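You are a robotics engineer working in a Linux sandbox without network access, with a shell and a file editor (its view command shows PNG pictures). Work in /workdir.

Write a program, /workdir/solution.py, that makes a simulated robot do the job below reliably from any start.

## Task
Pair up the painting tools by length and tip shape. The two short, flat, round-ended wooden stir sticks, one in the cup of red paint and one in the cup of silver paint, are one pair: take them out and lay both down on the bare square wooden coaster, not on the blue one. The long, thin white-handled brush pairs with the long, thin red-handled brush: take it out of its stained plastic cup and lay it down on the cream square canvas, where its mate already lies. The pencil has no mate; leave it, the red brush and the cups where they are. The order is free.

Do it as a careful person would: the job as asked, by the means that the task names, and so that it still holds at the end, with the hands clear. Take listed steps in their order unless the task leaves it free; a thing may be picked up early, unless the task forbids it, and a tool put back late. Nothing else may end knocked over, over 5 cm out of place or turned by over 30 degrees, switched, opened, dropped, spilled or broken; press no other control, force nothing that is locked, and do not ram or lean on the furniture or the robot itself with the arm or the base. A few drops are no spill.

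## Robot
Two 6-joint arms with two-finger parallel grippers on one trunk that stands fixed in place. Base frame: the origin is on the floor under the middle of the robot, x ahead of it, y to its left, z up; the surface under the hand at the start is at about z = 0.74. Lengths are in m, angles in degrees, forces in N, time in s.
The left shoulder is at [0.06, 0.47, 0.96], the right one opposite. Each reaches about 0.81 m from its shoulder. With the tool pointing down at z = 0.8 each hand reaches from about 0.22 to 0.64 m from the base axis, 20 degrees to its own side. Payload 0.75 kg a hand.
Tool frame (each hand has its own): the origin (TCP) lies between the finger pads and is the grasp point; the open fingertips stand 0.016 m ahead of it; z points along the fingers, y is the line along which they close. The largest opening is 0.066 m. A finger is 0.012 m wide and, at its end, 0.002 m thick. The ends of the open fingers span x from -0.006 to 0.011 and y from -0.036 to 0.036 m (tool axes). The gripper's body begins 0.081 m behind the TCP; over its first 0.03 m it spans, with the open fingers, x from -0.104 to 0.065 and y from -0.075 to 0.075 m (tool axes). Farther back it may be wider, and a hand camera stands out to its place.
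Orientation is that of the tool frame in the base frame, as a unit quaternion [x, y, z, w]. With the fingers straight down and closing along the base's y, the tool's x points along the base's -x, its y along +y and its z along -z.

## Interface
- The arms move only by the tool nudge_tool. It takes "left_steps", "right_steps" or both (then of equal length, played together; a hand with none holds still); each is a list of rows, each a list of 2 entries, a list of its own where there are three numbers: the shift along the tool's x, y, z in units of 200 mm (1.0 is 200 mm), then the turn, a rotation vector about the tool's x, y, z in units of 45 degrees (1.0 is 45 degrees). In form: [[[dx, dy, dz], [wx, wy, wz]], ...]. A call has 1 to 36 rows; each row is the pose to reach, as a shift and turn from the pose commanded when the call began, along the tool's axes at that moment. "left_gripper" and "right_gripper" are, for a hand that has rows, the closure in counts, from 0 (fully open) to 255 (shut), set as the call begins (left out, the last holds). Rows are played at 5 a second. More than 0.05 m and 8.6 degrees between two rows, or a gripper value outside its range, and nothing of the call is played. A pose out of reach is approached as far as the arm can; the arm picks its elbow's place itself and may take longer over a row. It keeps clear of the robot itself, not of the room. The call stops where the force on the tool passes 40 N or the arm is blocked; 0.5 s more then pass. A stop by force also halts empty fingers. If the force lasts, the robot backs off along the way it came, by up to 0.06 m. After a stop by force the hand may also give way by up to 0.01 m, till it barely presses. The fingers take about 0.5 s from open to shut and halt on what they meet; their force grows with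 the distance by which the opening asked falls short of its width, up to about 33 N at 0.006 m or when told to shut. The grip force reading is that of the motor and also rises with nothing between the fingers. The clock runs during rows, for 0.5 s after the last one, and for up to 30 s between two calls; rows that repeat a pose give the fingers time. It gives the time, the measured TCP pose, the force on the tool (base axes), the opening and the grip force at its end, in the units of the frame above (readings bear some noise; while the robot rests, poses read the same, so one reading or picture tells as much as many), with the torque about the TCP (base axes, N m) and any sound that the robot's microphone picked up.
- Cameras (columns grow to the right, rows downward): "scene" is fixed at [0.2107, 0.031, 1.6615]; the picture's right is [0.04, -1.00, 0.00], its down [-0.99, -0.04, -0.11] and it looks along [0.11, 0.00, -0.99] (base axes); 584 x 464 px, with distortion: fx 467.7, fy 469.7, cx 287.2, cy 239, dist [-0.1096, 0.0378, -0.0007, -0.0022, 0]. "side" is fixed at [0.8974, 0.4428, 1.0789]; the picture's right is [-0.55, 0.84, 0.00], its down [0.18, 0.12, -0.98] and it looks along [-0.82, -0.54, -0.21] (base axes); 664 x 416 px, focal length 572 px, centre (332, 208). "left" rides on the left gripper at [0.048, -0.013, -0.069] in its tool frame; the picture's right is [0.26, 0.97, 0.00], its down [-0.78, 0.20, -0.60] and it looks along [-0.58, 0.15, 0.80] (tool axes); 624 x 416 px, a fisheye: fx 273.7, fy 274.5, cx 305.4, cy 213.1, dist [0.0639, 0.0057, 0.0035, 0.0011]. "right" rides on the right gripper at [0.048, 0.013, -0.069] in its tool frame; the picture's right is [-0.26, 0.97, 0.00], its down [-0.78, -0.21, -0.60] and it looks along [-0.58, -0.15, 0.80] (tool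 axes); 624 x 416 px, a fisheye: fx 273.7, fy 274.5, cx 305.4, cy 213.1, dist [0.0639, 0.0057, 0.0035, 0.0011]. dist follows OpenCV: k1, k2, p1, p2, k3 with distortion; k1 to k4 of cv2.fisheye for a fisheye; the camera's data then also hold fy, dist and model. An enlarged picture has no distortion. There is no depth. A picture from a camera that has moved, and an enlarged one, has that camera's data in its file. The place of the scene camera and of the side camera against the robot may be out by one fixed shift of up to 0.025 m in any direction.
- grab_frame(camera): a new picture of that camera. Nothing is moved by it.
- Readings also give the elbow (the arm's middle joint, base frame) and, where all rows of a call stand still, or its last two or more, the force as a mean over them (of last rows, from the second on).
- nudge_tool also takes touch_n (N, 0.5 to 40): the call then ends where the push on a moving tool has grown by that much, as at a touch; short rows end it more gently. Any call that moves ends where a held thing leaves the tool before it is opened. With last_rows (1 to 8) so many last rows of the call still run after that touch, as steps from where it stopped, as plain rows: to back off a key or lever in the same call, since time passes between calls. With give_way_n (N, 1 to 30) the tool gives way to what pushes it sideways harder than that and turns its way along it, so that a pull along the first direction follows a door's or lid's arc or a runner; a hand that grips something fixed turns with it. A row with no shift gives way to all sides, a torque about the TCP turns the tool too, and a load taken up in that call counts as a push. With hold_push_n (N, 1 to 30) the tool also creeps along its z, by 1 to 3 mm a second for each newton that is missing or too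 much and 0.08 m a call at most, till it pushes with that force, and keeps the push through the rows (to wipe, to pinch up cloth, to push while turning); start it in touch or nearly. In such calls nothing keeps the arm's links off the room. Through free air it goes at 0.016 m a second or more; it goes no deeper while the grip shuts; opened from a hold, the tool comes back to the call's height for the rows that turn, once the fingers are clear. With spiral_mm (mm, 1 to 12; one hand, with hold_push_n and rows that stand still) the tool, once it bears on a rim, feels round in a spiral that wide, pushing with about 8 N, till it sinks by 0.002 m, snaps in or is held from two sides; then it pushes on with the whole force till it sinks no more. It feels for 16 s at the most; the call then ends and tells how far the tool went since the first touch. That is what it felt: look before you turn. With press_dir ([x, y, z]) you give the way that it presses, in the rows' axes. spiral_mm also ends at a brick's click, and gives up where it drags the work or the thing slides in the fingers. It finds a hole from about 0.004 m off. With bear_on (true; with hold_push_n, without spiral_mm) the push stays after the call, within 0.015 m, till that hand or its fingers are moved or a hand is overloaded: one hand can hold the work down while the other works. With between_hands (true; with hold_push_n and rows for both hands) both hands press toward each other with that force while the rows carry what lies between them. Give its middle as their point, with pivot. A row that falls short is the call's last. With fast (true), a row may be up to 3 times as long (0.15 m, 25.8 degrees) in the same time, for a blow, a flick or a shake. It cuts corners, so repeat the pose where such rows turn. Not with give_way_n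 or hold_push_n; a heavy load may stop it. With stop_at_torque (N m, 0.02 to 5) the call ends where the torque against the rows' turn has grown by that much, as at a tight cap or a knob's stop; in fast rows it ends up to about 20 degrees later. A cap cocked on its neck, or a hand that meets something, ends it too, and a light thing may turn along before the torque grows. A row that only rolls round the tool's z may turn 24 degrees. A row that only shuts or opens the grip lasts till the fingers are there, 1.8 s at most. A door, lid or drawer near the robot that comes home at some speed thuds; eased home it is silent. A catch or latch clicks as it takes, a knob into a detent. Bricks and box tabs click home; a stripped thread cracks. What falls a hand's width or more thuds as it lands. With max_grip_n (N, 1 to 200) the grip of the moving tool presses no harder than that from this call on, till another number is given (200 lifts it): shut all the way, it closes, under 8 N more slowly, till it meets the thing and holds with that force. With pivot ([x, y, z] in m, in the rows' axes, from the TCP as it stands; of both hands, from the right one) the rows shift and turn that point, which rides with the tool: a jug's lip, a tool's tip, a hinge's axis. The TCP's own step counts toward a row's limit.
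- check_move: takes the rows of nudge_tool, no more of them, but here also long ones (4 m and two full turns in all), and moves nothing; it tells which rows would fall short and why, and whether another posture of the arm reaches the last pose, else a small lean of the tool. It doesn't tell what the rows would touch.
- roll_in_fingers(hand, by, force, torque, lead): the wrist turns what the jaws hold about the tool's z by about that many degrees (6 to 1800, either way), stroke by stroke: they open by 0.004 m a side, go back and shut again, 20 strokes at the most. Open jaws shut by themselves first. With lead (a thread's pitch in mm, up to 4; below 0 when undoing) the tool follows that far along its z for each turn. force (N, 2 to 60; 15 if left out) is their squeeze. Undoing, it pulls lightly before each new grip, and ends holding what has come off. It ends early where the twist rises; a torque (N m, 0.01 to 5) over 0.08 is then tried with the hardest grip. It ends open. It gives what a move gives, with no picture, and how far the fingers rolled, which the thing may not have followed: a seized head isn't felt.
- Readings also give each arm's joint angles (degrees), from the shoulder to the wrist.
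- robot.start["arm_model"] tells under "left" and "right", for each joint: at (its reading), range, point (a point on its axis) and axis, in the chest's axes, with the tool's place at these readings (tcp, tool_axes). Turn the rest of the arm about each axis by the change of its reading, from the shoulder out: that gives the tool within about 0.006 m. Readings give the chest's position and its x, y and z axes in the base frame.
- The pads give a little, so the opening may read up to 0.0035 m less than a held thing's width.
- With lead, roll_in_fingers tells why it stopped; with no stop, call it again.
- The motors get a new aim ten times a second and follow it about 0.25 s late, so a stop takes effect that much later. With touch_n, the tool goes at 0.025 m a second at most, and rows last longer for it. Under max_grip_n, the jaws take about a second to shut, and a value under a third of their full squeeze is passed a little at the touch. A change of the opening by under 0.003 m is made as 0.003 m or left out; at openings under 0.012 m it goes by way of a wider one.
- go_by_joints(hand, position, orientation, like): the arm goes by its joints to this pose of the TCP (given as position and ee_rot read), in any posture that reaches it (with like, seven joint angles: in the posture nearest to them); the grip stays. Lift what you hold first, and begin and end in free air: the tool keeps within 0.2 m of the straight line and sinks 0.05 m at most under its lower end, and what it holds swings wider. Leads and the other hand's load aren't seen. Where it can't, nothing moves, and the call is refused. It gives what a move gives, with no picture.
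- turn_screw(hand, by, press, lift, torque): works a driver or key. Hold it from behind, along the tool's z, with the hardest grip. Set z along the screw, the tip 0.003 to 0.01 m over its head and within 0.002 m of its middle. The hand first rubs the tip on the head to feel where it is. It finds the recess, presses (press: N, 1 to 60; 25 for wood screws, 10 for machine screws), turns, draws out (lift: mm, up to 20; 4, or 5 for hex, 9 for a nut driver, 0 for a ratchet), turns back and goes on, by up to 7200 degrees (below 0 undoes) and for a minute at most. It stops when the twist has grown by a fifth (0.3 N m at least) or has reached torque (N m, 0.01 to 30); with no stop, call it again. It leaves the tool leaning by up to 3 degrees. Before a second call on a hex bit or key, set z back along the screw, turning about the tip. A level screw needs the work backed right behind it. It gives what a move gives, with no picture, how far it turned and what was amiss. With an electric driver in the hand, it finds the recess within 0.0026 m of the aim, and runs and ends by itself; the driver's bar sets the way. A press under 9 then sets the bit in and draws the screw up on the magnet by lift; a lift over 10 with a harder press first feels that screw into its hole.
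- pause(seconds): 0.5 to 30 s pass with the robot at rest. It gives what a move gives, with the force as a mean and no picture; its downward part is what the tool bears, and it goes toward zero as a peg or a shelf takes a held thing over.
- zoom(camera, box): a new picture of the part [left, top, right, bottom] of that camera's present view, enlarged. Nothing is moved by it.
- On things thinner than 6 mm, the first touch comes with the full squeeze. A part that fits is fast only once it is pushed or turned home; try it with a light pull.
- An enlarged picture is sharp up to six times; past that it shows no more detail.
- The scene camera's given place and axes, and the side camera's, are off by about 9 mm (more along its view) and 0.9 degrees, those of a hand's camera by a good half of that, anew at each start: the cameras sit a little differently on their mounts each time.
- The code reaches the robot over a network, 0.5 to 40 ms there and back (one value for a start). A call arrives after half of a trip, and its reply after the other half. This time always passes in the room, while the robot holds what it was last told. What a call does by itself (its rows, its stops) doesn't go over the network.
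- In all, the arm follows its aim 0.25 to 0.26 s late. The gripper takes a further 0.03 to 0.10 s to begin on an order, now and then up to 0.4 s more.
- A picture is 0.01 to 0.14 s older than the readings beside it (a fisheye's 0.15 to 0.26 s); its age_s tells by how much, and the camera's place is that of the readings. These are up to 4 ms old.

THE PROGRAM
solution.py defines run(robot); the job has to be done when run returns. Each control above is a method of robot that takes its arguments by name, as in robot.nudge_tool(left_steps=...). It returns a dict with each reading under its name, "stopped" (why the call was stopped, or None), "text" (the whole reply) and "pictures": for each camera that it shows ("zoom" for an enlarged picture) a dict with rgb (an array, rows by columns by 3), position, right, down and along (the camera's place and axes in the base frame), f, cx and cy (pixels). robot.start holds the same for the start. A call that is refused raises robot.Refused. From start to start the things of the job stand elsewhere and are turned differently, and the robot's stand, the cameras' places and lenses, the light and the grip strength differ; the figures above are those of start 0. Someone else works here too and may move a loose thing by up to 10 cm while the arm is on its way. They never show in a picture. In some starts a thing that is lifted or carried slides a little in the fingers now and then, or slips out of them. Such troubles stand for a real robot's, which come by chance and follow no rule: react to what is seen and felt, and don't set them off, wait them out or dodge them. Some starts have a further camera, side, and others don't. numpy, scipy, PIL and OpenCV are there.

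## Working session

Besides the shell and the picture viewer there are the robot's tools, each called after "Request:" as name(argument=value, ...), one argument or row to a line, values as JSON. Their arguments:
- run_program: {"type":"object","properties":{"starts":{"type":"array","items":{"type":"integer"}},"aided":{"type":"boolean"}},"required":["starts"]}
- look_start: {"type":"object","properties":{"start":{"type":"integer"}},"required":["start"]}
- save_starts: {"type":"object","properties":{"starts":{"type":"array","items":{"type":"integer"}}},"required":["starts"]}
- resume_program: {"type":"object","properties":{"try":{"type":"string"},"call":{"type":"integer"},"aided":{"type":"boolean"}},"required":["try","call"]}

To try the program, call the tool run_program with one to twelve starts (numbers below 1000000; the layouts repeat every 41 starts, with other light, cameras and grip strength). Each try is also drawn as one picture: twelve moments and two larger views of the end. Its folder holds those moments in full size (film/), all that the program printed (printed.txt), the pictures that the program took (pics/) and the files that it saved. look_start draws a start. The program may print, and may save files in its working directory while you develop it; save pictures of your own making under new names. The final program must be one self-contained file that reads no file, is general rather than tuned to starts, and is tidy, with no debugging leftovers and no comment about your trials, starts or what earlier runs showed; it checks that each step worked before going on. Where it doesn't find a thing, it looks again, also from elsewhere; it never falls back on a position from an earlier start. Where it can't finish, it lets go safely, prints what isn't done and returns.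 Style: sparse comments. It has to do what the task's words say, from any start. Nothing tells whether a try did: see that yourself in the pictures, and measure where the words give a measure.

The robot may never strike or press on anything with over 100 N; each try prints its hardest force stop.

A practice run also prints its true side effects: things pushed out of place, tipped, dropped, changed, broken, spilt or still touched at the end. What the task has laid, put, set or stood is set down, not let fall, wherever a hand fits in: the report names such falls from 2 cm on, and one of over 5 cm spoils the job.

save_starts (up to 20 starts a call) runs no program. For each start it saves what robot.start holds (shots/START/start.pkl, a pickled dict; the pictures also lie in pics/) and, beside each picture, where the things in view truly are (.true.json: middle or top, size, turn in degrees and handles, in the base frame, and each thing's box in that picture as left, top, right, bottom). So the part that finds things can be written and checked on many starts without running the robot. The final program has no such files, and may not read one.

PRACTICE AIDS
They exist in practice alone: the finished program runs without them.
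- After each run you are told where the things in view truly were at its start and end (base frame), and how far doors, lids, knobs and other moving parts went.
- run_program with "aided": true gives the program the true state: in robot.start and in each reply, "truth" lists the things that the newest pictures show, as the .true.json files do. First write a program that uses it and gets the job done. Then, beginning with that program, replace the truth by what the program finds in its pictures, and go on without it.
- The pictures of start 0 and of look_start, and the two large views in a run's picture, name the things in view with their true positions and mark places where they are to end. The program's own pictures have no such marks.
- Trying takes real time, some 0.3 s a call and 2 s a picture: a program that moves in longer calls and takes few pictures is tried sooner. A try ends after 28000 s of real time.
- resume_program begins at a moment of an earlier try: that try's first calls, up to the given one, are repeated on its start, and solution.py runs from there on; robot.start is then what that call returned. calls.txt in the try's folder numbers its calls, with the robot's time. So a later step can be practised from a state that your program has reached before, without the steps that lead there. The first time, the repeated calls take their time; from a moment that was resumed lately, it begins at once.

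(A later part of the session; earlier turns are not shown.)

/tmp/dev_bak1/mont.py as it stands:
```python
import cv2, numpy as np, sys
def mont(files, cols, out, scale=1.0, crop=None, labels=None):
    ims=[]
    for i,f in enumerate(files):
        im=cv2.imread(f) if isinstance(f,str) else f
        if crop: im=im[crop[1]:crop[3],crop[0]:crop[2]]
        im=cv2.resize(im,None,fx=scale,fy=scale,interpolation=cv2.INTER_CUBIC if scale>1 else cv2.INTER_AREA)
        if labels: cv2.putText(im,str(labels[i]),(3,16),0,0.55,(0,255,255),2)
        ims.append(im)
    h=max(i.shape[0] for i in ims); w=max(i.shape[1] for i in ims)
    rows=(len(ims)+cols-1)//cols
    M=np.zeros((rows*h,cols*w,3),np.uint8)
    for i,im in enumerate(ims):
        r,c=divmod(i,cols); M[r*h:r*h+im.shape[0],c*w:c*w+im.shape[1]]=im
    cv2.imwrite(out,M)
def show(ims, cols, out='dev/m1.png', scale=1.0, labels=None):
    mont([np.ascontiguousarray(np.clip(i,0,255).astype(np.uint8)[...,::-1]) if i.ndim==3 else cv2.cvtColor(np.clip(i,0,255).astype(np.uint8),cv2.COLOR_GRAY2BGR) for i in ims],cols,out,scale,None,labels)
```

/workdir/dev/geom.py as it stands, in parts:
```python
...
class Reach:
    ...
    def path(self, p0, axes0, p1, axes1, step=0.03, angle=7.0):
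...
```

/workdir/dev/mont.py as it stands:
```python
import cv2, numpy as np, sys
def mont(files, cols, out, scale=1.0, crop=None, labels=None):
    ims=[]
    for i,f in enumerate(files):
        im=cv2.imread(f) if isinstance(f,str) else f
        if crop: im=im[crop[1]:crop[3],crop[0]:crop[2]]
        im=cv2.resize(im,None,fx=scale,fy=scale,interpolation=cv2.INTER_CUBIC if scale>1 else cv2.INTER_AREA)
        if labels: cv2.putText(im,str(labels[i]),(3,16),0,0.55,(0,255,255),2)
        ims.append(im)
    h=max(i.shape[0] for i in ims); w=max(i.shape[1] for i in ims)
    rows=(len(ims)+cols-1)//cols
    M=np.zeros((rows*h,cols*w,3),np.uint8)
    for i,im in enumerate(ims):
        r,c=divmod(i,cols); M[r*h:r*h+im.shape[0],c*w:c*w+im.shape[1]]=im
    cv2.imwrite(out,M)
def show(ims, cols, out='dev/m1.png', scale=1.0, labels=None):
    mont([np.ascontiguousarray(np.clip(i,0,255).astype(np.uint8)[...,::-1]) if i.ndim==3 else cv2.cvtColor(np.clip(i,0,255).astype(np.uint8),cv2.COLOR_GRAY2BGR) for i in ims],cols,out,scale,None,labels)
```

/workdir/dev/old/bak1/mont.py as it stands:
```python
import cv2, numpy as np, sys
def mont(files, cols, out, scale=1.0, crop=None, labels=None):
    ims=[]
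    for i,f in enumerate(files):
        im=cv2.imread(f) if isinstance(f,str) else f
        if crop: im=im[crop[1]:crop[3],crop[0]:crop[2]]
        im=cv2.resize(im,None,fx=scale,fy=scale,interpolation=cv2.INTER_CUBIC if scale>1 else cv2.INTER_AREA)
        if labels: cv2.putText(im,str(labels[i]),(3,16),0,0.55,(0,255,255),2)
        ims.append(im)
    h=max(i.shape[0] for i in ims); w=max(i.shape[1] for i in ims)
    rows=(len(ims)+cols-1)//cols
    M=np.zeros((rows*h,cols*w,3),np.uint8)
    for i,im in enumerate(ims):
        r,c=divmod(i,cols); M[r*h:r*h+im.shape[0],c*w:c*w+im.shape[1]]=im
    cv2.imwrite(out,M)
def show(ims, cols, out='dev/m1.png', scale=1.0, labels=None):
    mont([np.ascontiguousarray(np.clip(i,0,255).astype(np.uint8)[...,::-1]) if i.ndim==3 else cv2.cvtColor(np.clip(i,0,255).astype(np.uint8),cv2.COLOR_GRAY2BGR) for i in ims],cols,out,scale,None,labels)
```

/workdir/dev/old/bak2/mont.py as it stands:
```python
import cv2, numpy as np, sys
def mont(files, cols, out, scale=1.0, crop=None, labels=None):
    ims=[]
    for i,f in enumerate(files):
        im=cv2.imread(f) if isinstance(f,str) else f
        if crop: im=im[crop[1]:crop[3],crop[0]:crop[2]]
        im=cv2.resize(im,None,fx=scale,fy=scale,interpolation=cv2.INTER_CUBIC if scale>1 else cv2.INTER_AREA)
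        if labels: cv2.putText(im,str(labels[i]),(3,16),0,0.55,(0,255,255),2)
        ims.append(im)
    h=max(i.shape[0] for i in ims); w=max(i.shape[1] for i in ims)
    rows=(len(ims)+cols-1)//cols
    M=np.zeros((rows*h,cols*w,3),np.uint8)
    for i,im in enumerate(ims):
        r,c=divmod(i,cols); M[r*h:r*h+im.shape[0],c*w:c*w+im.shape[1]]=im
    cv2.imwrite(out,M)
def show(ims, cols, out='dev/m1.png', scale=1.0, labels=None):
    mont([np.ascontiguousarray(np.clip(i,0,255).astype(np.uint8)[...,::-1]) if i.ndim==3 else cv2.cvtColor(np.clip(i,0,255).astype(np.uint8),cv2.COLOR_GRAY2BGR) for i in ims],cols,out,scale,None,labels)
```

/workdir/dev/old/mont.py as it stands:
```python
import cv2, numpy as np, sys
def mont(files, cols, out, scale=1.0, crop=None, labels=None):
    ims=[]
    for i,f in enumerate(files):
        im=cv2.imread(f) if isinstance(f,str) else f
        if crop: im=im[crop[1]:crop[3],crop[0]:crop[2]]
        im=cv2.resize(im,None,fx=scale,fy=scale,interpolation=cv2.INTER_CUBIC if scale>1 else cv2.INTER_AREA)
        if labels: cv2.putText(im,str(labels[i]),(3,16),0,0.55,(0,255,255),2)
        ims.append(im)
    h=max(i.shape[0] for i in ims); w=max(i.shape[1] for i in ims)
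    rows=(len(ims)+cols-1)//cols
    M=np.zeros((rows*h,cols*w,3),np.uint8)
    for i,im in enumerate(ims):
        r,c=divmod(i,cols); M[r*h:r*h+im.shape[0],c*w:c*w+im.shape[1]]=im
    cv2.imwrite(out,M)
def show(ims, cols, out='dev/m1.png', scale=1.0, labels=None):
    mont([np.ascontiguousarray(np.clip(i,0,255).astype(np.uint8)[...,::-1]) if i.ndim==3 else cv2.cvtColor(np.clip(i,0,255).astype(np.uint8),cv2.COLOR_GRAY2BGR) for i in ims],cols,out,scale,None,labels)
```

Request:
run_program(
  starts=[100,101,104,107,108,109,110,123],
)

```text
start 100: the program ran to its end; ended at 156 s after 106 calls; force stops 0; side effects: none; picture: runs/048_start100/film.png
truly, at the start (base frame, m): red stir stick middle [0.296, 0.039, 0.791], turned -45.0 degrees; square coaster middle [0.51, -0.049, 0.743], turned 119.0 degrees; silver stir stick middle [0.333, -0.127, 0.791], turned 11.0 degrees; art brush middle [0.504, 0.158, 0.814], turned 110.0 degrees; stretched canvas middle [0.31, 0.25, 0.758], turned -90.0 degrees; silver paint cup middle [0.33, -0.11, 0.768], turned -90.0 degrees; craft brush middle [0.347, 0.25, 0.78], turned -90.0 degrees; pencil middle [0.3, -0.2, 0.744], turned -90.0 degrees; red paint cup middle [0.31, 0.05, 0.768], turned -30.0 degrees; stained cup middle [0.48, 0.15, 0.771], turned -90.0 degrees; gold paint flip lid middle [0.532, 0.346, 0.836], turned to -0.0 degrees (shut 0.0, open 150.0); gold paint cap middle [0.532, 0.346, 0.824], turned -1.0 degrees; sponge middle [0.495, -0.225, 0.756]; gold paint bottle middle [0.532, 0.346, 0.784], turned -1.0 degrees; pearl paint flip lid middle [0.557, 0.402, 0.836], turned to -0.0 degrees (shut 0.0, open 150.0); pearl paint cap middle [0.557, 0.402, 0.824], turned -5.0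 degrees
truly, at the end (base frame, m): red stir stick middle [0.511, -0.029, 0.747], turned -115.0 degrees; square coaster middle [0.509, -0.046, 0.743], turned 118.0 degrees; silver stir stick middle [0.506, -0.061, 0.747], turned -105.0 degrees; art brush middle [0.303, 0.284, 0.78], turned 108.0 degrees; stretched canvas middle [0.31, 0.249, 0.758], turned -90.0 degrees; black paint flip lid middle [0.455, -0.735, 0.836], turned to -0.0 degrees (shut 0.0, open 150.0); black paint cap middle [0.455, -0.735, 0.824], turned -115.0 degrees; white paint flip lid middle [0.501, -0.7, 0.836], turned to -0.0 degrees (shut 0.0, open 150.0); white paint cap middle [0.501, -0.7, 0.824], turned -101.0 degrees; blue paint flip lid middle [0.547, -0.665, 0.836], turned to -0.0 degrees (shut 0.0, open 150.0); black paint bottle middle [0.455, -0.735, 0.784], turned -115.0 degrees; blue paint cap middle [0.547, -0.665, 0.824], turned -87.0 degrees; kitchen scale tare button middle [0.458, -0.44, 0.759], slid to -0.0 (shut 0.0, open 0.002); white paint bottle middle [0.501, -0.7, 0.784], turned -101.0 degrees; round blank middle [0.505, -0.555, 0.743], turned -90.0 degrees; pearl paint flip lid middle [0.557, 0.402, 0.836], turned to -0.0 degrees (shut 0.0, open 150.0)
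truly, parts that move: gold paint flip lid turns from 0 (shut) to 150 (open) degrees: -0 at the start, -0 to -0 on the way, -0 at the end; pearl paint flip lid turns from 0 (shut) to 150 (open) degrees: -0 at the start, -0 to -0 on the way, -0 at the end; black paint flip lid turns from 0 (shut) to 150 (open) degrees: -0 at the start, -0 to -0 on the way, -0 at the end; white paint flip lid turns from 0 (shut) to 150 (open) degrees: -0 at the start, -0 to -0 on the way, -0 at the end; kitchen scale tare button slides from 0 (shut) to 2 (open) mm: -0 at the start, -0 to -0 on the way, -0 at the end; blue paint flip lid turns from 0 (shut) to 150 (open) degrees: -0 at the start, -0 to -0 on the way, -0 at the end

start 101: the program ran to its end; ended at 144 s after 96 calls; force stops 0; side effects: none; picture: runs/048_start101/film.png
truly, at the start (base frame, m): red stir stick middle [0.296, 0.089, 0.791], turned -45.0 degrees; square coaster middle [0.466, 0.076, 0.743], turned 148.0 degrees; silver stir stick middle [0.333, -0.077, 0.791], turned 11.0 degrees; art brush middle [0.504, 0.208, 0.814], turned 110.0 degrees; stretched canvas middle [0.31, 0.3, 0.758], turned -90.0 degrees; silver paint cup middle [0.33, -0.06, 0.768], turned -90.0 degrees; craft brush middle [0.348, 0.3, 0.78], turned -90.0 degrees; gold paint flip lid middle [0.532, 0.396, 0.836], turned to -0.0 degrees (shut 0.0, open 150.0); red paint cup middle [0.31, 0.1, 0.768], turned -30.0 degrees; gold paint cap middle [0.532, 0.396, 0.824], turned -1.0 degrees; pencil middle [0.3, -0.15, 0.744], turned -90.0 degrees; pearl paint flip lid middle [0.557, 0.452, 0.836], turned to -0.0 degrees (shut 0.0, open 150.0); stained cup middle [0.48, 0.2, 0.771], turned -90.0 degrees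; pearl paint cap middle [0.557, 0.452, 0.824], turned -5.0 degrees; gold paint bottle middle [0.532, 0.396, 0.784], turned -1.0 degrees; sponge middle [0.495, -0.175, 0.756]
truly, at the end (base frame, m): red stir stick middle [0.453, 0.09, 0.747], turned -60.0 degrees; square coaster middle [0.463, 0.077, 0.743], turned 148.0 degrees; silver stir stick middle [0.471, 0.069, 0.747], turned -47.0 degrees; art brush middle [0.306, 0.333, 0.78], turned 102.0 degrees; stretched canvas middle [0.31, 0.299, 0.758], turned -90.0 degrees; black paint flip lid middle [0.455, -0.685, 0.836], turned to -0.0 degrees (shut 0.0, open 150.0); black paint cap middle [0.455, -0.685, 0.824], turned -115.0 degrees; white paint flip lid middle [0.501, -0.65, 0.836], turned to -0.0 degrees (shut 0.0, open 150.0); white paint cap middle [0.501, -0.65, 0.824], turned -101.0 degrees; black paint bottle middle [0.455, -0.685, 0.784], turned -115.0 degrees; blue paint flip lid middle [0.547, -0.615, 0.836], turned to -0.0 degrees (shut 0.0, open 150.0); blue paint cap middle [0.547, -0.615, 0.824], turned -87.0 degrees; white paint bottle middle [0.501, -0.65, 0.784], turned -101.0 degrees; pearl paint flip lid middle [0.557, 0.452, 0.836], turned to -0.0 degrees (shut 0.0, open 150.0); gold paint flip lid middle [0.532, 0.396, 0.836], turned to -0.0 degrees (shut 0.0, open 150.0); blue paint bottle middle [0.547, -0.615, 0.784], turned -87.0 degrees
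truly, parts that move: gold paint flip lid turns from 0 (shut) to 150 (open) degrees: -0 at the start, -0 to -0 on the way, -0 at the end; pearl paint flip lid turns from 0 (shut) to 150 (open) degrees: -0 at the start, -0 to -0 on the way, -0 at the end; black paint flip lid turns from 0 (shut) to 150 (open) degrees: -0 at the start, -0 to -0 on the way, -0 at the end; kitchen scale tare button slides from 0 (shut) to 2 (open) mm: -0 at the start, -0 to -0 on the way, -0 at the end; white paint flip lid turns from 0 (shut) to 150 (open) degrees: -0 at the start, -0 to -0 on the way, -0 at the end; blue paint flip lid turns from 0 (shut) to 150 (open) degrees: -0 at the start, -0 to -0 on the way, -0 at the end

start 104: the program ran to its end; ended at 147 s after 96 calls; force stops 0; side effects: none; picture: runs/048_start104/film.png
truly, at the start (base frame, m): red stir stick middle [0.296, -0.011, 0.791], turned -45.0 degrees; square coaster middle [0.508, -0.066, 0.743], turned -165.0 degrees; silver stir stick middle [0.333, -0.177, 0.791], turned 11.0 degrees; art brush middle [0.504, 0.108, 0.814], turned 110.0 degrees; stretched canvas middle [0.31, 0.2, 0.758], turned -90.0 degrees; silver paint cup middle [0.33, -0.16, 0.768], turned -90.0 degrees; craft brush middle [0.347, 0.2, 0.78], turned -90.0 degrees; red paint cup middle [0.31, 0.0, 0.768], turned -30.0 degrees; gold paint flip lid middle [0.532, 0.296, 0.836], turned to -0.0 degrees (shut 0.0, open 150.0); gold paint cap middle [0.532, 0.296, 0.824], turned -1.0 degrees; pencil middle [0.3, -0.25, 0.744], turned -90.0 degrees; pearl paint flip lid middle [0.557, 0.352, 0.836], turned to -0.0 degrees (shut 0.0, open 150.0); stained cup middle [0.48, 0.1, 0.771], turned -90.0 degrees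; pearl paint cap middle [0.557, 0.352, 0.824], turned -5.0 degrees; gold paint bottle middle [0.532, 0.296, 0.784], turned -1.0 degrees; sponge middle [0.495, -0.275, 0.756]
truly, at the end (base frame, m): red stir stick middle [0.504, -0.061, 0.747], turned -101.0 degrees; square coaster middle [0.505, -0.072, 0.743], turned -164.0 degrees; silver stir stick middle [0.504, -0.085, 0.747], turned -100.0 degrees; art brush middle [0.295, 0.162, 0.78], turned 78.0 degrees; stretched canvas middle [0.31, 0.2, 0.758], turned -90.0 degrees; white paint flip lid middle [0.501, -0.75, 0.836], turned to -0.0 degrees (shut 0.0, open 150.0); kitchen scale tare button middle [0.458, -0.49, 0.759], slid to -0.0 (shut 0.0, open 0.002); white paint cap middle [0.501, -0.75, 0.824], turned -101.0 degrees; blue paint flip lid middle [0.547, -0.715, 0.836], turned to -0.0 degrees (shut 0.0, open 150.0); blue paint cap middle [0.547, -0.715, 0.824], turned -87.0 degrees; black paint bottle middle [0.455, -0.785, 0.784], turned -115.0 degrees; round blank middle [0.505, -0.605, 0.743], turned -90.0 degrees; white paint bottle middle [0.501, -0.75, 0.784], turned -101.0 degrees; blue paint bottle middle [0.547, -0.715, 0.784], turned -87.0 degrees; kitchen scale middle [0.523, -0.445, 0.749], turned -90.0 degrees; pearl paint flip lid middle [0.557, 0.352, 0.836], turned to -0.0 degrees (shut 0.0, open 150.0)
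truly, parts that move: gold paint flip lid turns from 0 (shut) to 150 (open) degrees: -0 at the start, -0 to -0 on the way, -0 at the end; pearl paint flip lid turns from 0 (shut) to 150 (open) degrees: -0 at the start, -0 to -0 on the way, -0 at the end; black paint flip lid turns from 0 (shut) to 150 (open) degrees: -0 at the start, -0 to -0 on the way, -0 at the end; white paint flip lid turns from 0 (shut) to 150 (open) degrees: -0 at the start, -0 to -0 on the way, -0 at the end; kitchen scale tare button slides from 0 (shut) to 2 (open) mm: -0 at the start, -0 to -0 on the way, -0 at the end; blue paint flip lid turns from 0 (shut) to 150 (open) degrees: -0 at the start, -0 to -0 on the way, -0 at the end

start 107: the program ran to its end; ended at 161 s after 114 calls; force stops 0; side effects: none; picture: runs/048_start107/film.png
truly, at the start (base frame, m): red stir stick middle [0.296, 0.039, 0.791], turned -45.0 degrees; square coaster middle [0.513, -0.023, 0.743], turned -91.0 degrees; silver stir stick middle [0.333, -0.127, 0.791], turned 11.0 degrees; art brush middle [0.504, 0.158, 0.814], turned 110.0 degrees; stretched canvas middle [0.31, 0.25, 0.758], turned -90.0 degrees; craft brush middle [0.347, 0.25, 0.78], turned -90.0 degrees; stained cup middle [0.48, 0.15, 0.771], turned -90.0 degrees; gold paint flip lid middle [0.532, 0.346, 0.836], turned to -0.0 degrees (shut 0.0, open 150.0); red paint cup middle [0.31, 0.05, 0.768], turned -30.0 degrees; silver paint cup middle [0.33, -0.11, 0.768], turned -90.0 degrees; gold paint cap middle [0.532, 0.346, 0.824], turned -1.0 degrees; gold paint bottle middle [0.532, 0.346, 0.784], turned -1.0 degrees; pencil middle [0.3, -0.2, 0.744], turned -90.0 degrees; pearl paint flip lid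 middle [0.557, 0.402, 0.836], turned to -0.0 degrees (shut 0.0, open 150.0); pearl paint cap middle [0.557, 0.402, 0.824], turned -5.0 degrees; sponge middle [0.495, -0.225, 0.756]
truly, at the end (base frame, m): red stir stick middle [0.51, -0.008, 0.747], turned -104.0 degrees; square coaster middle [0.512, -0.017, 0.743], turned -92.0 degrees; silver stir stick middle [0.506, -0.034, 0.747], turned -95.0 degrees; art brush middle [0.32, 0.206, 0.78], turned -79.0 degrees; stretched canvas middle [0.311, 0.248, 0.758], turned -90.0 degrees; black paint flip lid middle [0.455, -0.735, 0.836], turned to -0.0 degrees (shut 0.0, open 150.0); black paint cap middle [0.455, -0.735, 0.824], turned -115.0 degrees; white paint flip lid middle [0.501, -0.7, 0.836], turned to -0.0 degrees (shut 0.0, open 150.0); white paint cap middle [0.501, -0.7, 0.824], turned -101.0 degrees; blue paint flip lid middle [0.547, -0.665, 0.836], turned to -0.0 degrees (shut 0.0, open 150.0); black paint bottle middle [0.455, -0.735, 0.784], turned -115.0 degrees; blue paint cap middle [0.547, -0.665, 0.824], turned -87.0 degrees; kitchen scale tare button middle [0.458, -0.44, 0.759], slid to -0.0 (shut 0.0, open 0.002); white paint bottle middle [0.501, -0.7, 0.784], turned -101.0 degrees; round blank middle [0.505, -0.555, 0.743], turned -90.0 degrees; pearl paint flip lid middle [0.557, 0.402, 0.836], turned to -0.0 degrees (shut 0.0, open 150.0)
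truly, parts that move: gold paint flip lid turns from 0 (shut) to 150 (open) degrees: -0 at the start, -0 to -0 on the way, -0 at the end; pearl paint flip lid turns from 0 (shut) to 150 (open) degrees: -0 at the start, -0 to -0 on the way, -0 at the end; black paint flip lid turns from 0 (shut) to 150 (open) degrees: -0 at the start, -0 to -0 on the way, -0 at the end; white paint flip lid turns from 0 (shut) to 150 (open) degrees: -0 at the start, -0 to -0 on the way, -0 at the end; blue paint flip lid turns from 0 (shut) to 150 (open) degrees: -0 at the start, -0 to -0 on the way, -0 at the end; kitchen scale tare button slides from 0 (shut) to 2 (open) mm: -0 at the start, -0 to -0 on the way, -0 at the end

start 108: the program ran to its end; ended at 145 s after 100 calls; force stops 0; side effects: none; picture: runs/048_start108/film.png
truly, at the start (base frame, m): red stir stick middle [0.296, 0.089, 0.791], turned -45.0 degrees; square coaster middle [0.462, 0.066, 0.743], turned 141.0 degrees; silver stir stick middle [0.333, -0.077, 0.791], turned 11.0 degrees; art brush middle [0.504, 0.208, 0.814], turned 110.0 degrees; stretched canvas middle [0.31, 0.3, 0.758], turned -90.0 degrees; silver paint cup middle [0.33, -0.06, 0.768], turned -90.0 degrees; pencil middle [0.3, -0.15, 0.744], turned -90.0 degrees; craft brush middle [0.347, 0.3, 0.78], turned -90.0 degrees; red paint cup middle [0.31, 0.1, 0.768], turned -30.0 degrees; gold paint flip lid middle [0.532, 0.396, 0.836], turned to -0.0 degrees (shut 0.0, open 150.0); gold paint cap middle [0.532, 0.396, 0.824], turned -1.0 degrees; stained cup middle [0.48, 0.2, 0.771], turned -90.0 degrees; sponge middle [0.495, -0.175, 0.756]; pearl paint flip lid middle [0.557, 0.452, 0.836], turned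 to -0.0 degrees (shut 0.0, open 150.0); gold paint bottle middle [0.532, 0.396, 0.784], turned -1.0 degrees; pearl paint cap middle [0.557, 0.452, 0.824], turned -5.0 degrees
truly, at the end (base frame, m): red stir stick middle [0.454, 0.079, 0.747], turned -66.0 degrees; square coaster middle [0.461, 0.064, 0.743], turned 142.0 degrees; silver stir stick middle [0.468, 0.056, 0.747], turned -55.0 degrees; art brush middle [0.31, 0.256, 0.78], turned -83.0 degrees; stretched canvas middle [0.31, 0.298, 0.758], turned -90.0 degrees; black paint flip lid middle [0.455, -0.685, 0.836], turned to -0.0 degrees (shut 0.0, open 150.0); black paint cap middle [0.455, -0.685, 0.824], turned -115.0 degrees; white paint flip lid middle [0.501, -0.65, 0.836], turned to -0.0 degrees (shut 0.0, open 150.0); white paint cap middle [0.501, -0.65, 0.824], turned -101.0 degrees; black paint bottle middle [0.455, -0.685, 0.784], turned -115.0 degrees; blue paint flip lid middle [0.547, -0.615, 0.836], turned to -0.0 degrees (shut 0.0, open 150.0); blue paint cap middle [0.547, -0.615, 0.824], turned -87.0 degrees; white paint bottle middle [0.501, -0.65, 0.784], turned -101.0 degrees; pearl paint flip lid middle [0.557, 0.452, 0.836], turned to -0.0 degrees (shut 0.0, open 150.0); blue paint bottle middle [0.547, -0.615, 0.784], turned -87.0 degrees; gold paint flip lid middle [0.532, 0.396, 0.836], turned to -0.0 degrees (shut 0.0, open 150.0)
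truly, parts that move: gold paint flip lid turns from 0 (shut) to 150 (open) degrees: -0 at the start, -0 to -0 on the way, -0 at the end; pearl paint flip lid turns from 0 (shut) to 150 (open) degrees: -0 at the start, -0 to -0 on the way, -0 at the end; black paint flip lid turns from 0 (shut) to 150 (open) degrees: -0 at the start, -0 to -0 on the way, -0 at the end; white paint flip lid turns from 0 (shut) to 150 (open) degrees: -0 at the start, -0 to -0 on the way, -0 at the end; blue paint flip lid turns from 0 (shut) to 150 (open) degrees: -0 at the start, -0 to -0 on the way, -0 at the end; kitchen scale tare button slides from 0 (shut) to 2 (open) mm: -0 at the start, -0 to -0 on the way, -0 at the end

start 109: the program ran to its end; ended at 147 s after 95 calls; force stops 0; side effects: none; picture: runs/048_start109/film.png
truly, at the start (base frame, m): red stir stick middle [0.296, -0.011, 0.791], turned -45.0 degrees; square coaster middle [0.586, -0.014, 0.743], turned 37.0 degrees; silver stir stick middle [0.333, -0.177, 0.791], turned 11.0 degrees; art brush middle [0.504, 0.108, 0.814], turned 110.0 degrees; stretched canvas middle [0.31, 0.2, 0.758], turned -90.0 degrees; silver paint cup middle [0.33, -0.16, 0.768], turned -90.0 degrees; red paint cup middle [0.31, 0.0, 0.768], turned -30.0 degrees; pencil middle [0.3, -0.25, 0.744], turned -90.0 degrees; craft brush middle [0.348, 0.2, 0.78], turned -90.0 degrees; stained cup middle [0.48, 0.1, 0.771], turned -90.0 degrees; sponge middle [0.495, -0.275, 0.756]; gold paint flip lid middle [0.532, 0.296, 0.836], turned to -0.0 degrees (shut 0.0, open 150.0); gold paint cap middle [0.532, 0.296, 0.824], turned -1.0 degrees; pearl paint flip lid middle [0.557, 0.352, 0.836], turned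 to -0.0 degrees (shut 0.0, open 150.0); sanding block middle [0.595, -0.275, 0.755], turned -86.0 degrees; gold paint bottle middle [0.532, 0.296, 0.784], turned -1.0 degrees
truly, at the end (base frame, m): red stir stick middle [0.592, -0.03, 0.747], turned -41.0 degrees; square coaster middle [0.583, -0.02, 0.743], turned 37.0 degrees; silver stir stick middle [0.572, -0.013, 0.747], turned -41.0 degrees; art brush middle [0.312, 0.153, 0.78], turned -83.0 degrees; stretched canvas middle [0.31, 0.199, 0.758], turned -90.0 degrees; black paint flip lid middle [0.455, -0.785, 0.836], turned to -0.0 degrees (shut 0.0, open 150.0); black paint cap middle [0.455, -0.785, 0.824], turned -115.0 degrees; white paint flip lid middle [0.501, -0.75, 0.836], turned to -0.0 degrees (shut 0.0, open 150.0); kitchen scale tare button middle [0.458, -0.49, 0.759], slid to -0.0 (shut 0.0, open 0.002); white paint cap middle [0.501, -0.75, 0.824], turned -101.0 degrees; blue paint flip lid middle [0.547, -0.715, 0.836], turned to -0.0 degrees (shut 0.0, open 150.0); blue paint cap middle [0.547, -0.715, 0.824], turned -87.0 degrees; black paint bottle middle [0.455, -0.785, 0.784], turned -115.0 degrees; round blank middle [0.505, -0.605, 0.743], turned -90.0 degrees; white paint bottle middle [0.501, -0.75, 0.784], turned -101.0 degrees; blue paint bottle middle [0.547, -0.715, 0.784], turned -87.0 degrees
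truly, parts that move: gold paint flip lid turns from 0 (shut) to 150 (open) degrees: -0 at the start, -0 to -0 on the way, -0 at the end; pearl paint flip lid turns from 0 (shut) to 150 (open) degrees: -0 at the start, -0 to -0 on the way, -0 at the end; black paint flip lid turns from 0 (shut) to 150 (open) degrees: -0 at the start, -0 to -0 on the way, -0 at the end; white paint flip lid turns from 0 (shut) to 150 (open) degrees: -0 at the start, -0 to -0 on the way, -0 at the end; kitchen scale tare button slides from 0 (shut) to 2 (open) mm: -0 at the start, -0 to -0 on the way, -0 at the end; spinner switch turns from 9 (shut) to -9 (open) degrees: 9 at the start, 9 to 9 on the way, 9 at the end; blue paint flip lid turns from 0 (shut) to 150 (open) degrees: -0 at the start, -0 to -0 on the way, -0 at the end

start 110: the program ran to its end; ended at 147 s after 98 calls; force stops 0; side effects: none; picture: runs/048_start110/film.png
truly, at the start (base frame, m): red stir stick middle [0.346, 0.039, 0.791], turned -45.0 degrees; square coaster middle [0.506, -0.023, 0.743], turned 75.0 degrees; silver stir stick middle [0.383, -0.127, 0.791], turned 11.0 degrees; art brush middle [0.554, 0.158, 0.814], turned 110.0 degrees; stretched canvas middle [0.36, 0.25, 0.758], turned -90.0 degrees; craft brush middle [0.398, 0.25, 0.78], turned -90.0 degrees; red paint cup middle [0.36, 0.05, 0.768], turned -30.0 degrees; silver paint cup middle [0.38, -0.11, 0.768], turned -90.0 degrees; pencil middle [0.35, -0.2, 0.744], turned -90.0 degrees; stained cup middle [0.53, 0.15, 0.771], turned -90.0 degrees; gold paint flip lid middle [0.582, 0.346, 0.836], turned to -0.0 degrees (shut 0.0, open 150.0); gold paint cap middle [0.582, 0.346, 0.824], turned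 -1.0 degrees; gold paint bottle middle [0.582, 0.346, 0.784], turned -1.0 degrees; pearl paint flip lid middle [0.607, 0.402, 0.836], turned to -0.0 degrees (shut 0.0, open 150.0); sponge middle [0.545, -0.225, 0.756]; pearl paint cap middle [0.607, 0.402, 0.824], turned -5.0 degrees
truly, at the end (base frame, m): red stir stick middle [0.514, -0.014, 0.747], turned -162.0 degrees; square coaster middle [0.501, -0.021, 0.743], turned 76.0 degrees; silver stir stick middle [0.491, -0.026, 0.747], turned 20.0 degrees; art brush middle [0.36, 0.214, 0.78], turned -84.0 degrees; stretched canvas middle [0.36, 0.25, 0.758], turned -90.0 degrees; black paint flip lid middle [0.505, -0.735, 0.836], turned to -0.0 degrees (shut 0.0, open 150.0); black paint cap middle [0.505, -0.735, 0.824], turned -115.0 degrees; white paint flip lid middle [0.551, -0.7, 0.836], turned to -0.0 degrees (shut 0.0, open 150.0); white paint cap middle [0.551, -0.7, 0.824], turned -101.0 degrees; black paint bottle middle [0.505, -0.735, 0.784], turned -115.0 degrees; kitchen scale tare button middle [0.508, -0.44, 0.759], slid to -0.0 (shut 0.0, open 0.002); blue paint flip lid middle [0.597, -0.665, 0.836], turned to -0.0 degrees (shut 0.0, open 150.0); blue paint cap middle [0.597, -0.665, 0.824], turned -87.0 degrees; white paint bottle middle [0.551, -0.7, 0.784], turned -101.0 degrees; round blank middle [0.555, -0.555, 0.743], turned -90.0 degrees; blue paint bottle middle [0.597, -0.665, 0.784], turned -87.0 degrees
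truly, parts that move: gold paint flip lid turns from 0 (shut) to 150 (open) degrees: -0 at the start, -0 to -0 on the way, -0 at the end; pearl paint flip lid turns from 0 (shut) to 150 (open) degrees: -0 at the start, -0 to -0 on the way, -0 at the end; kitchen scale tare button slides from 0 (shut) to 2 (open) mm: -0 at the start, -0 to -0 on the way, -0 at the end; black paint flip lid turns from 0 (shut) to 150 (open) degrees: -0 at the start, -0 to -0 on the way, -0 at the end; white paint flip lid turns from 0 (shut) to 150 (open) degrees: -0 at the start, -0 to -0 on the way, -0 at the end; blue paint flip lid turns from 0 (shut) to 150 (open) degrees: -0 at the start, -0 to -0 on the way, -0 at the end

start 123: the program ran to its end; ended at 163 s after 113 calls; force stops 0; side effects: none; picture: runs/048_start123/film.png
truly, at the start (base frame, m): red stir stick middle [0.296, -0.011, 0.791], turned -45.0 degrees; square coaster middle [0.452, -0.058, 0.743], turned -103.0 degrees; silver stir stick middle [0.333, -0.177, 0.791], turned 11.0 degrees; art brush middle [0.504, 0.108, 0.814], turned 110.0 degrees; stretched canvas middle [0.31, 0.2, 0.758], turned -90.0 degrees; silver paint cup middle [0.33, -0.16, 0.768], turned -90.0 degrees; red paint cup middle [0.31, 0.0, 0.768], turned -30.0 degrees; pencil middle [0.3, -0.25, 0.744], turned -90.0 degrees; craft brush middle [0.348, 0.2, 0.78], turned -90.0 degrees; sponge middle [0.495, -0.275, 0.756]; stained cup middle [0.48, 0.1, 0.771], turned -90.0 degrees; gold paint flip lid middle [0.532, 0.296, 0.836], turned to -0.0 degrees (shut 0.0, open 150.0); gold paint cap middle [0.532, 0.296, 0.824], turned -1.0 degrees; sanding block middle [0.595, -0.275, 0.755], turned -86.0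 degrees; gold paint bottle middle [0.532, 0.296, 0.784], turned -1.0 degrees; pearl paint flip lid middle [0.557, 0.352, 0.836], turned to -0.0 degrees (shut 0.0, open 150.0)
truly, at the end (base frame, m): red stir stick middle [0.434, -0.057, 0.747], turned -160.0 degrees; square coaster middle [0.452, -0.059, 0.743], turned -103.0 degrees; silver stir stick middle [0.463, -0.051, 0.747], turned 23.0 degrees; art brush middle [0.297, 0.127, 0.78], turned -87.0 degrees; stretched canvas middle [0.31, 0.199, 0.758], turned -90.0 degrees; black paint flip lid middle [0.455, -0.785, 0.836], turned to -0.0 degrees (shut 0.0, open 150.0); black paint cap middle [0.455, -0.785, 0.824], turned -115.0 degrees; kitchen scale tare button middle [0.458, -0.49, 0.759], slid to -0.0 (shut 0.0, open 0.002); white paint flip lid middle [0.501, -0.75, 0.836], turned to -0.0 degrees (shut 0.0, open 150.0); white paint cap middle [0.501, -0.75, 0.824], turned -101.0 degrees; blue paint flip lid middle [0.547, -0.715, 0.836], turned to -0.0 degrees (shut 0.0, open 150.0); blue paint cap middle [0.547, -0.715, 0.824], turned -87.0 degrees; black paint bottle middle [0.455, -0.785, 0.784], turned -115.0 degrees; round blank middle [0.505, -0.605, 0.743], turned -90.0 degrees; white paint bottle middle [0.501, -0.75, 0.784], turned -101.0 degrees; blue paint bottle middle [0.547, -0.715, 0.784], turned -87.0 degrees
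truly, parts that move: gold paint flip lid turns from 0 (shut) to 150 (open) degrees: -0 at the start, -0 to -0 on the way, -0 at the end; pearl paint flip lid turns from 0 (shut) to 150 (open) degrees: -0 at the start, -0 to -0 on the way, -0 at the end; black paint flip lid turns from 0 (shut) to 150 (open) degrees: -0 at the start, -0 to -0 on the way, -0 at the end; kitchen scale tare button slides from 0 (shut) to 2 (open) mm: -0 at the start, -0 to -0 on the way, -0 at the end; white paint flip lid turns from 0 (shut) to 150 (open) degrees: -0 at the start, -0 to -0 on the way, -0 at the end; blue paint flip lid turns from 0 (shut) to 150 (open) degrees: -0 at the start, -0 to -0 on the way, -0 at the end
```

```bash
cd /workdir && for d in runs/048_*; do echo "== $d"; cat $d/printed.txt; done
```

```text
== runs/048_start100
== runs/048_start101
== runs/048_start104
== runs/048_start107
== runs/048_start108
== runs/048_start109
== runs/048_start110
== runs/048_start123
```

View /workdir/runs/048_start123/film.png

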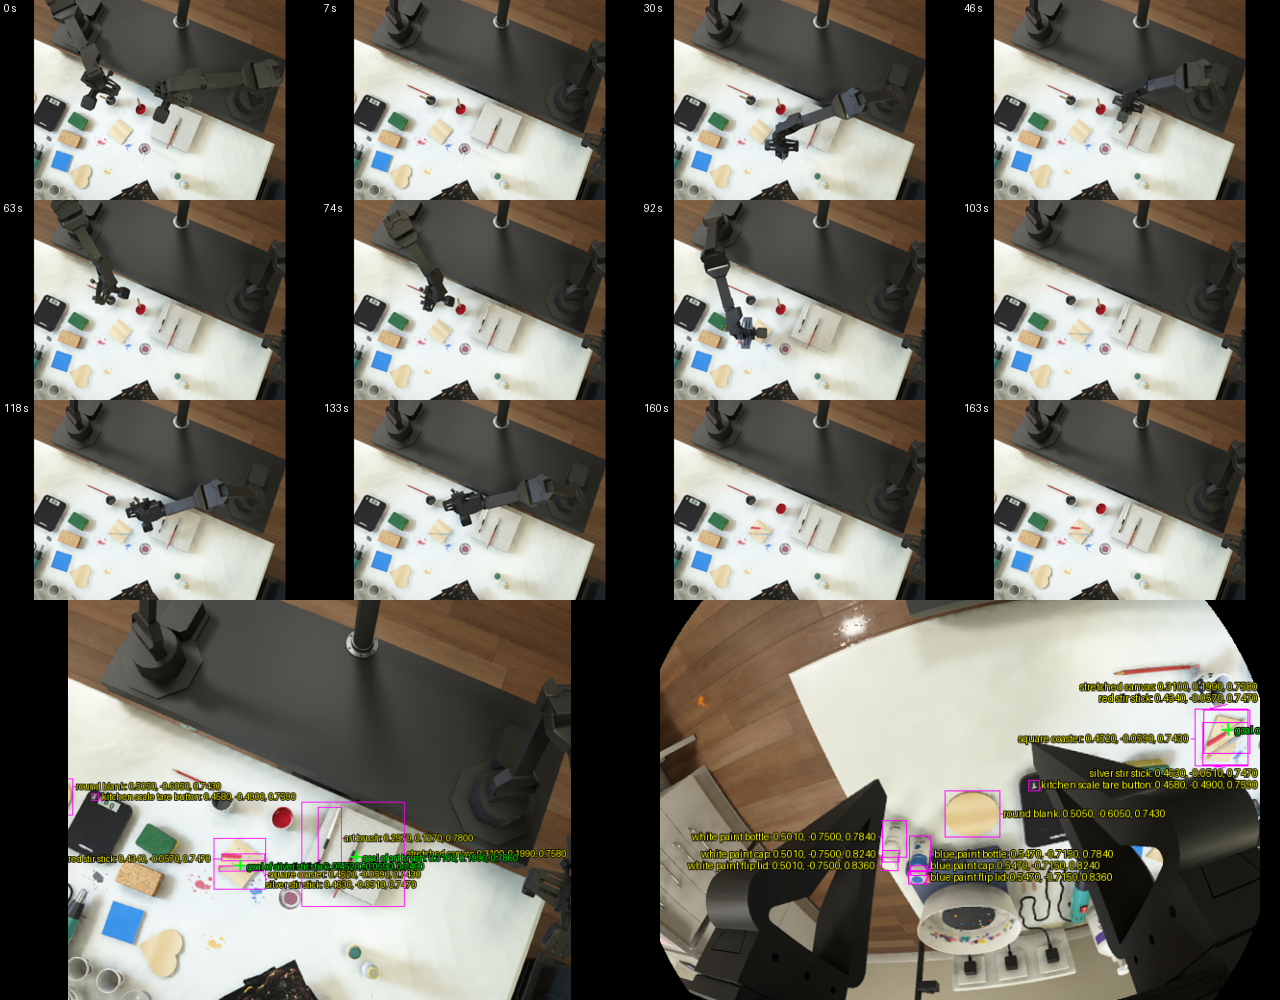

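```bash
cd /workdir && sed -n 1,45p runs/048_start123/calls.txt | cut -c1-200; ls runs/048_start123/pics | head -80; ls runs/048_start123/film; cat dev/v.py
```

```text
1 3.6 s nudge_tool
2 7.1 s nudge_tool
3 7.1 s grab_frame
4 8.2 s zoom
5 9.3 s zoom
6 9.4 s zoom
7 9.9 s zoom
8 10.2 s zoom
9 17.3 s nudge_tool
10 17.4 s grab_frame
11 17.5 s zoom
12 19.5 s nudge_tool
13 19.5 s zoom
14 21.3 s nudge_tool
15 22.3 s nudge_tool
16 23.8 s nudge_tool
17 23.9 s zoom
18 25.1 s nudge_tool
19 26.4 s nudge_tool
20 26.4 s zoom
21 30.3 s nudge_tool
22 32.5 s nudge_tool
23 33.6 s nudge_tool
24 40.1 s nudge_tool
25 40.1 s grab_frame
26 41.5 s nudge_tool
27 42.5 s nudge_tool
28 43.8 s nudge_tool
29 44.7 s nudge_tool
30 45.7 s nudge_tool
31 46.6 s nudge_tool
32 47.5 s nudge_tool
33 48.9 s nudge_tool
34 50.4 s nudge_tool
35 54.4 s nudge_tool
36 54.4 s grab_frame
37 55.5 s zoom
38 56.4 s zoom
39 57.8 s zoom
40 58.0 s zoom
41 63.2 s nudge_tool
42 63.3 s grab_frame
43 63.4 s zoom
44 65.4 s nudge_tool
45 65.5 s zoom
000_left.json
000_left.png
000_right.json
000_right.png
000_scene.json
000_scene.png
000_side.json
000_side.png
004_scene.json
004_scene.png
005_zoom.json
005_zoom.png
006_zoom.json
006_zoom.png
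007_zoom.json
007_zoom.png
008_zoom.json
008_zoom.png
009_zoom.json
009_zoom.png
012_left.json
012_left.png
013_zoom.json
013_zoom.png
015_zoom.json
015_zoom.png
020_zoom.json
020_zoom.png
023_zoom.json
023_zoom.png
030_left.json
030_left.png
043_scene.json
043_scene.png
044_zoom.json
044_zoom.png
045_zoom.json
045_zoom.png
046_zoom.json
046_zoom.png
047_zoom.json
047_zoom.png
050_right.json
050_right.png
051_zoom.json
051_zoom.png
053_zoom.json
053_zoom.png
057_zoom.json
057_zoom.png
060_zoom.json
060_zoom.png
064_zoom.json
064_zoom.png
072_right.json
072_right.png
086_scene.json
086_scene.png
087_zoom.json
087_zoom.png
088_zoom.json
088_zoom.png
089_zoom.json
089_zoom.png
092_zoom.json
092_zoom.png
094_zoom.json
094_zoom.png
098_zoom.json
098_zoom.png
103_zoom.json
103_zoom.png
108_zoom.json
108_zoom.png
116_left.json
116_left.png
133_scene.json
133_scene.png
134_zoom.json
134_zoom.png
00_0s.png
01_7s.png
02_30s.png
03_46s.png
04_63s.png
05_74s.png
06_92s.png
07_103s.png
08_118s.png
09_133s.png
10_160s.png
11_163s.png
import sys,pickle; sys.path.insert(0,'dev')
from mont import show
L=pickle.load(open(sys.argv[1]+'/log.pkl','rb'))
cols=int(sys.argv[2]); sc=float(sys.argv[3]); idx=[int(a) for a in sys.argv[4:]]
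show([L[i]['pic']['rgb'] for i in idx],cols,scale=sc,labels=[f"{i} {L[i].get('tag','')}" for i in idx])
```

```bash
cd /workdir && python3 - <<'E'
import sys; sys.path.insert(0,'dev')
from mont import show
from PIL import Image
import numpy as np
d='runs/048_start123/pics/'
n=['006_zoom','030_left','045_zoom','023_zoom']
show([np.array(Image.open(d+k+'.png').convert('RGB')) for k in n],2,scale=1.0,labels=n)
E
```

```text
(no output)
```

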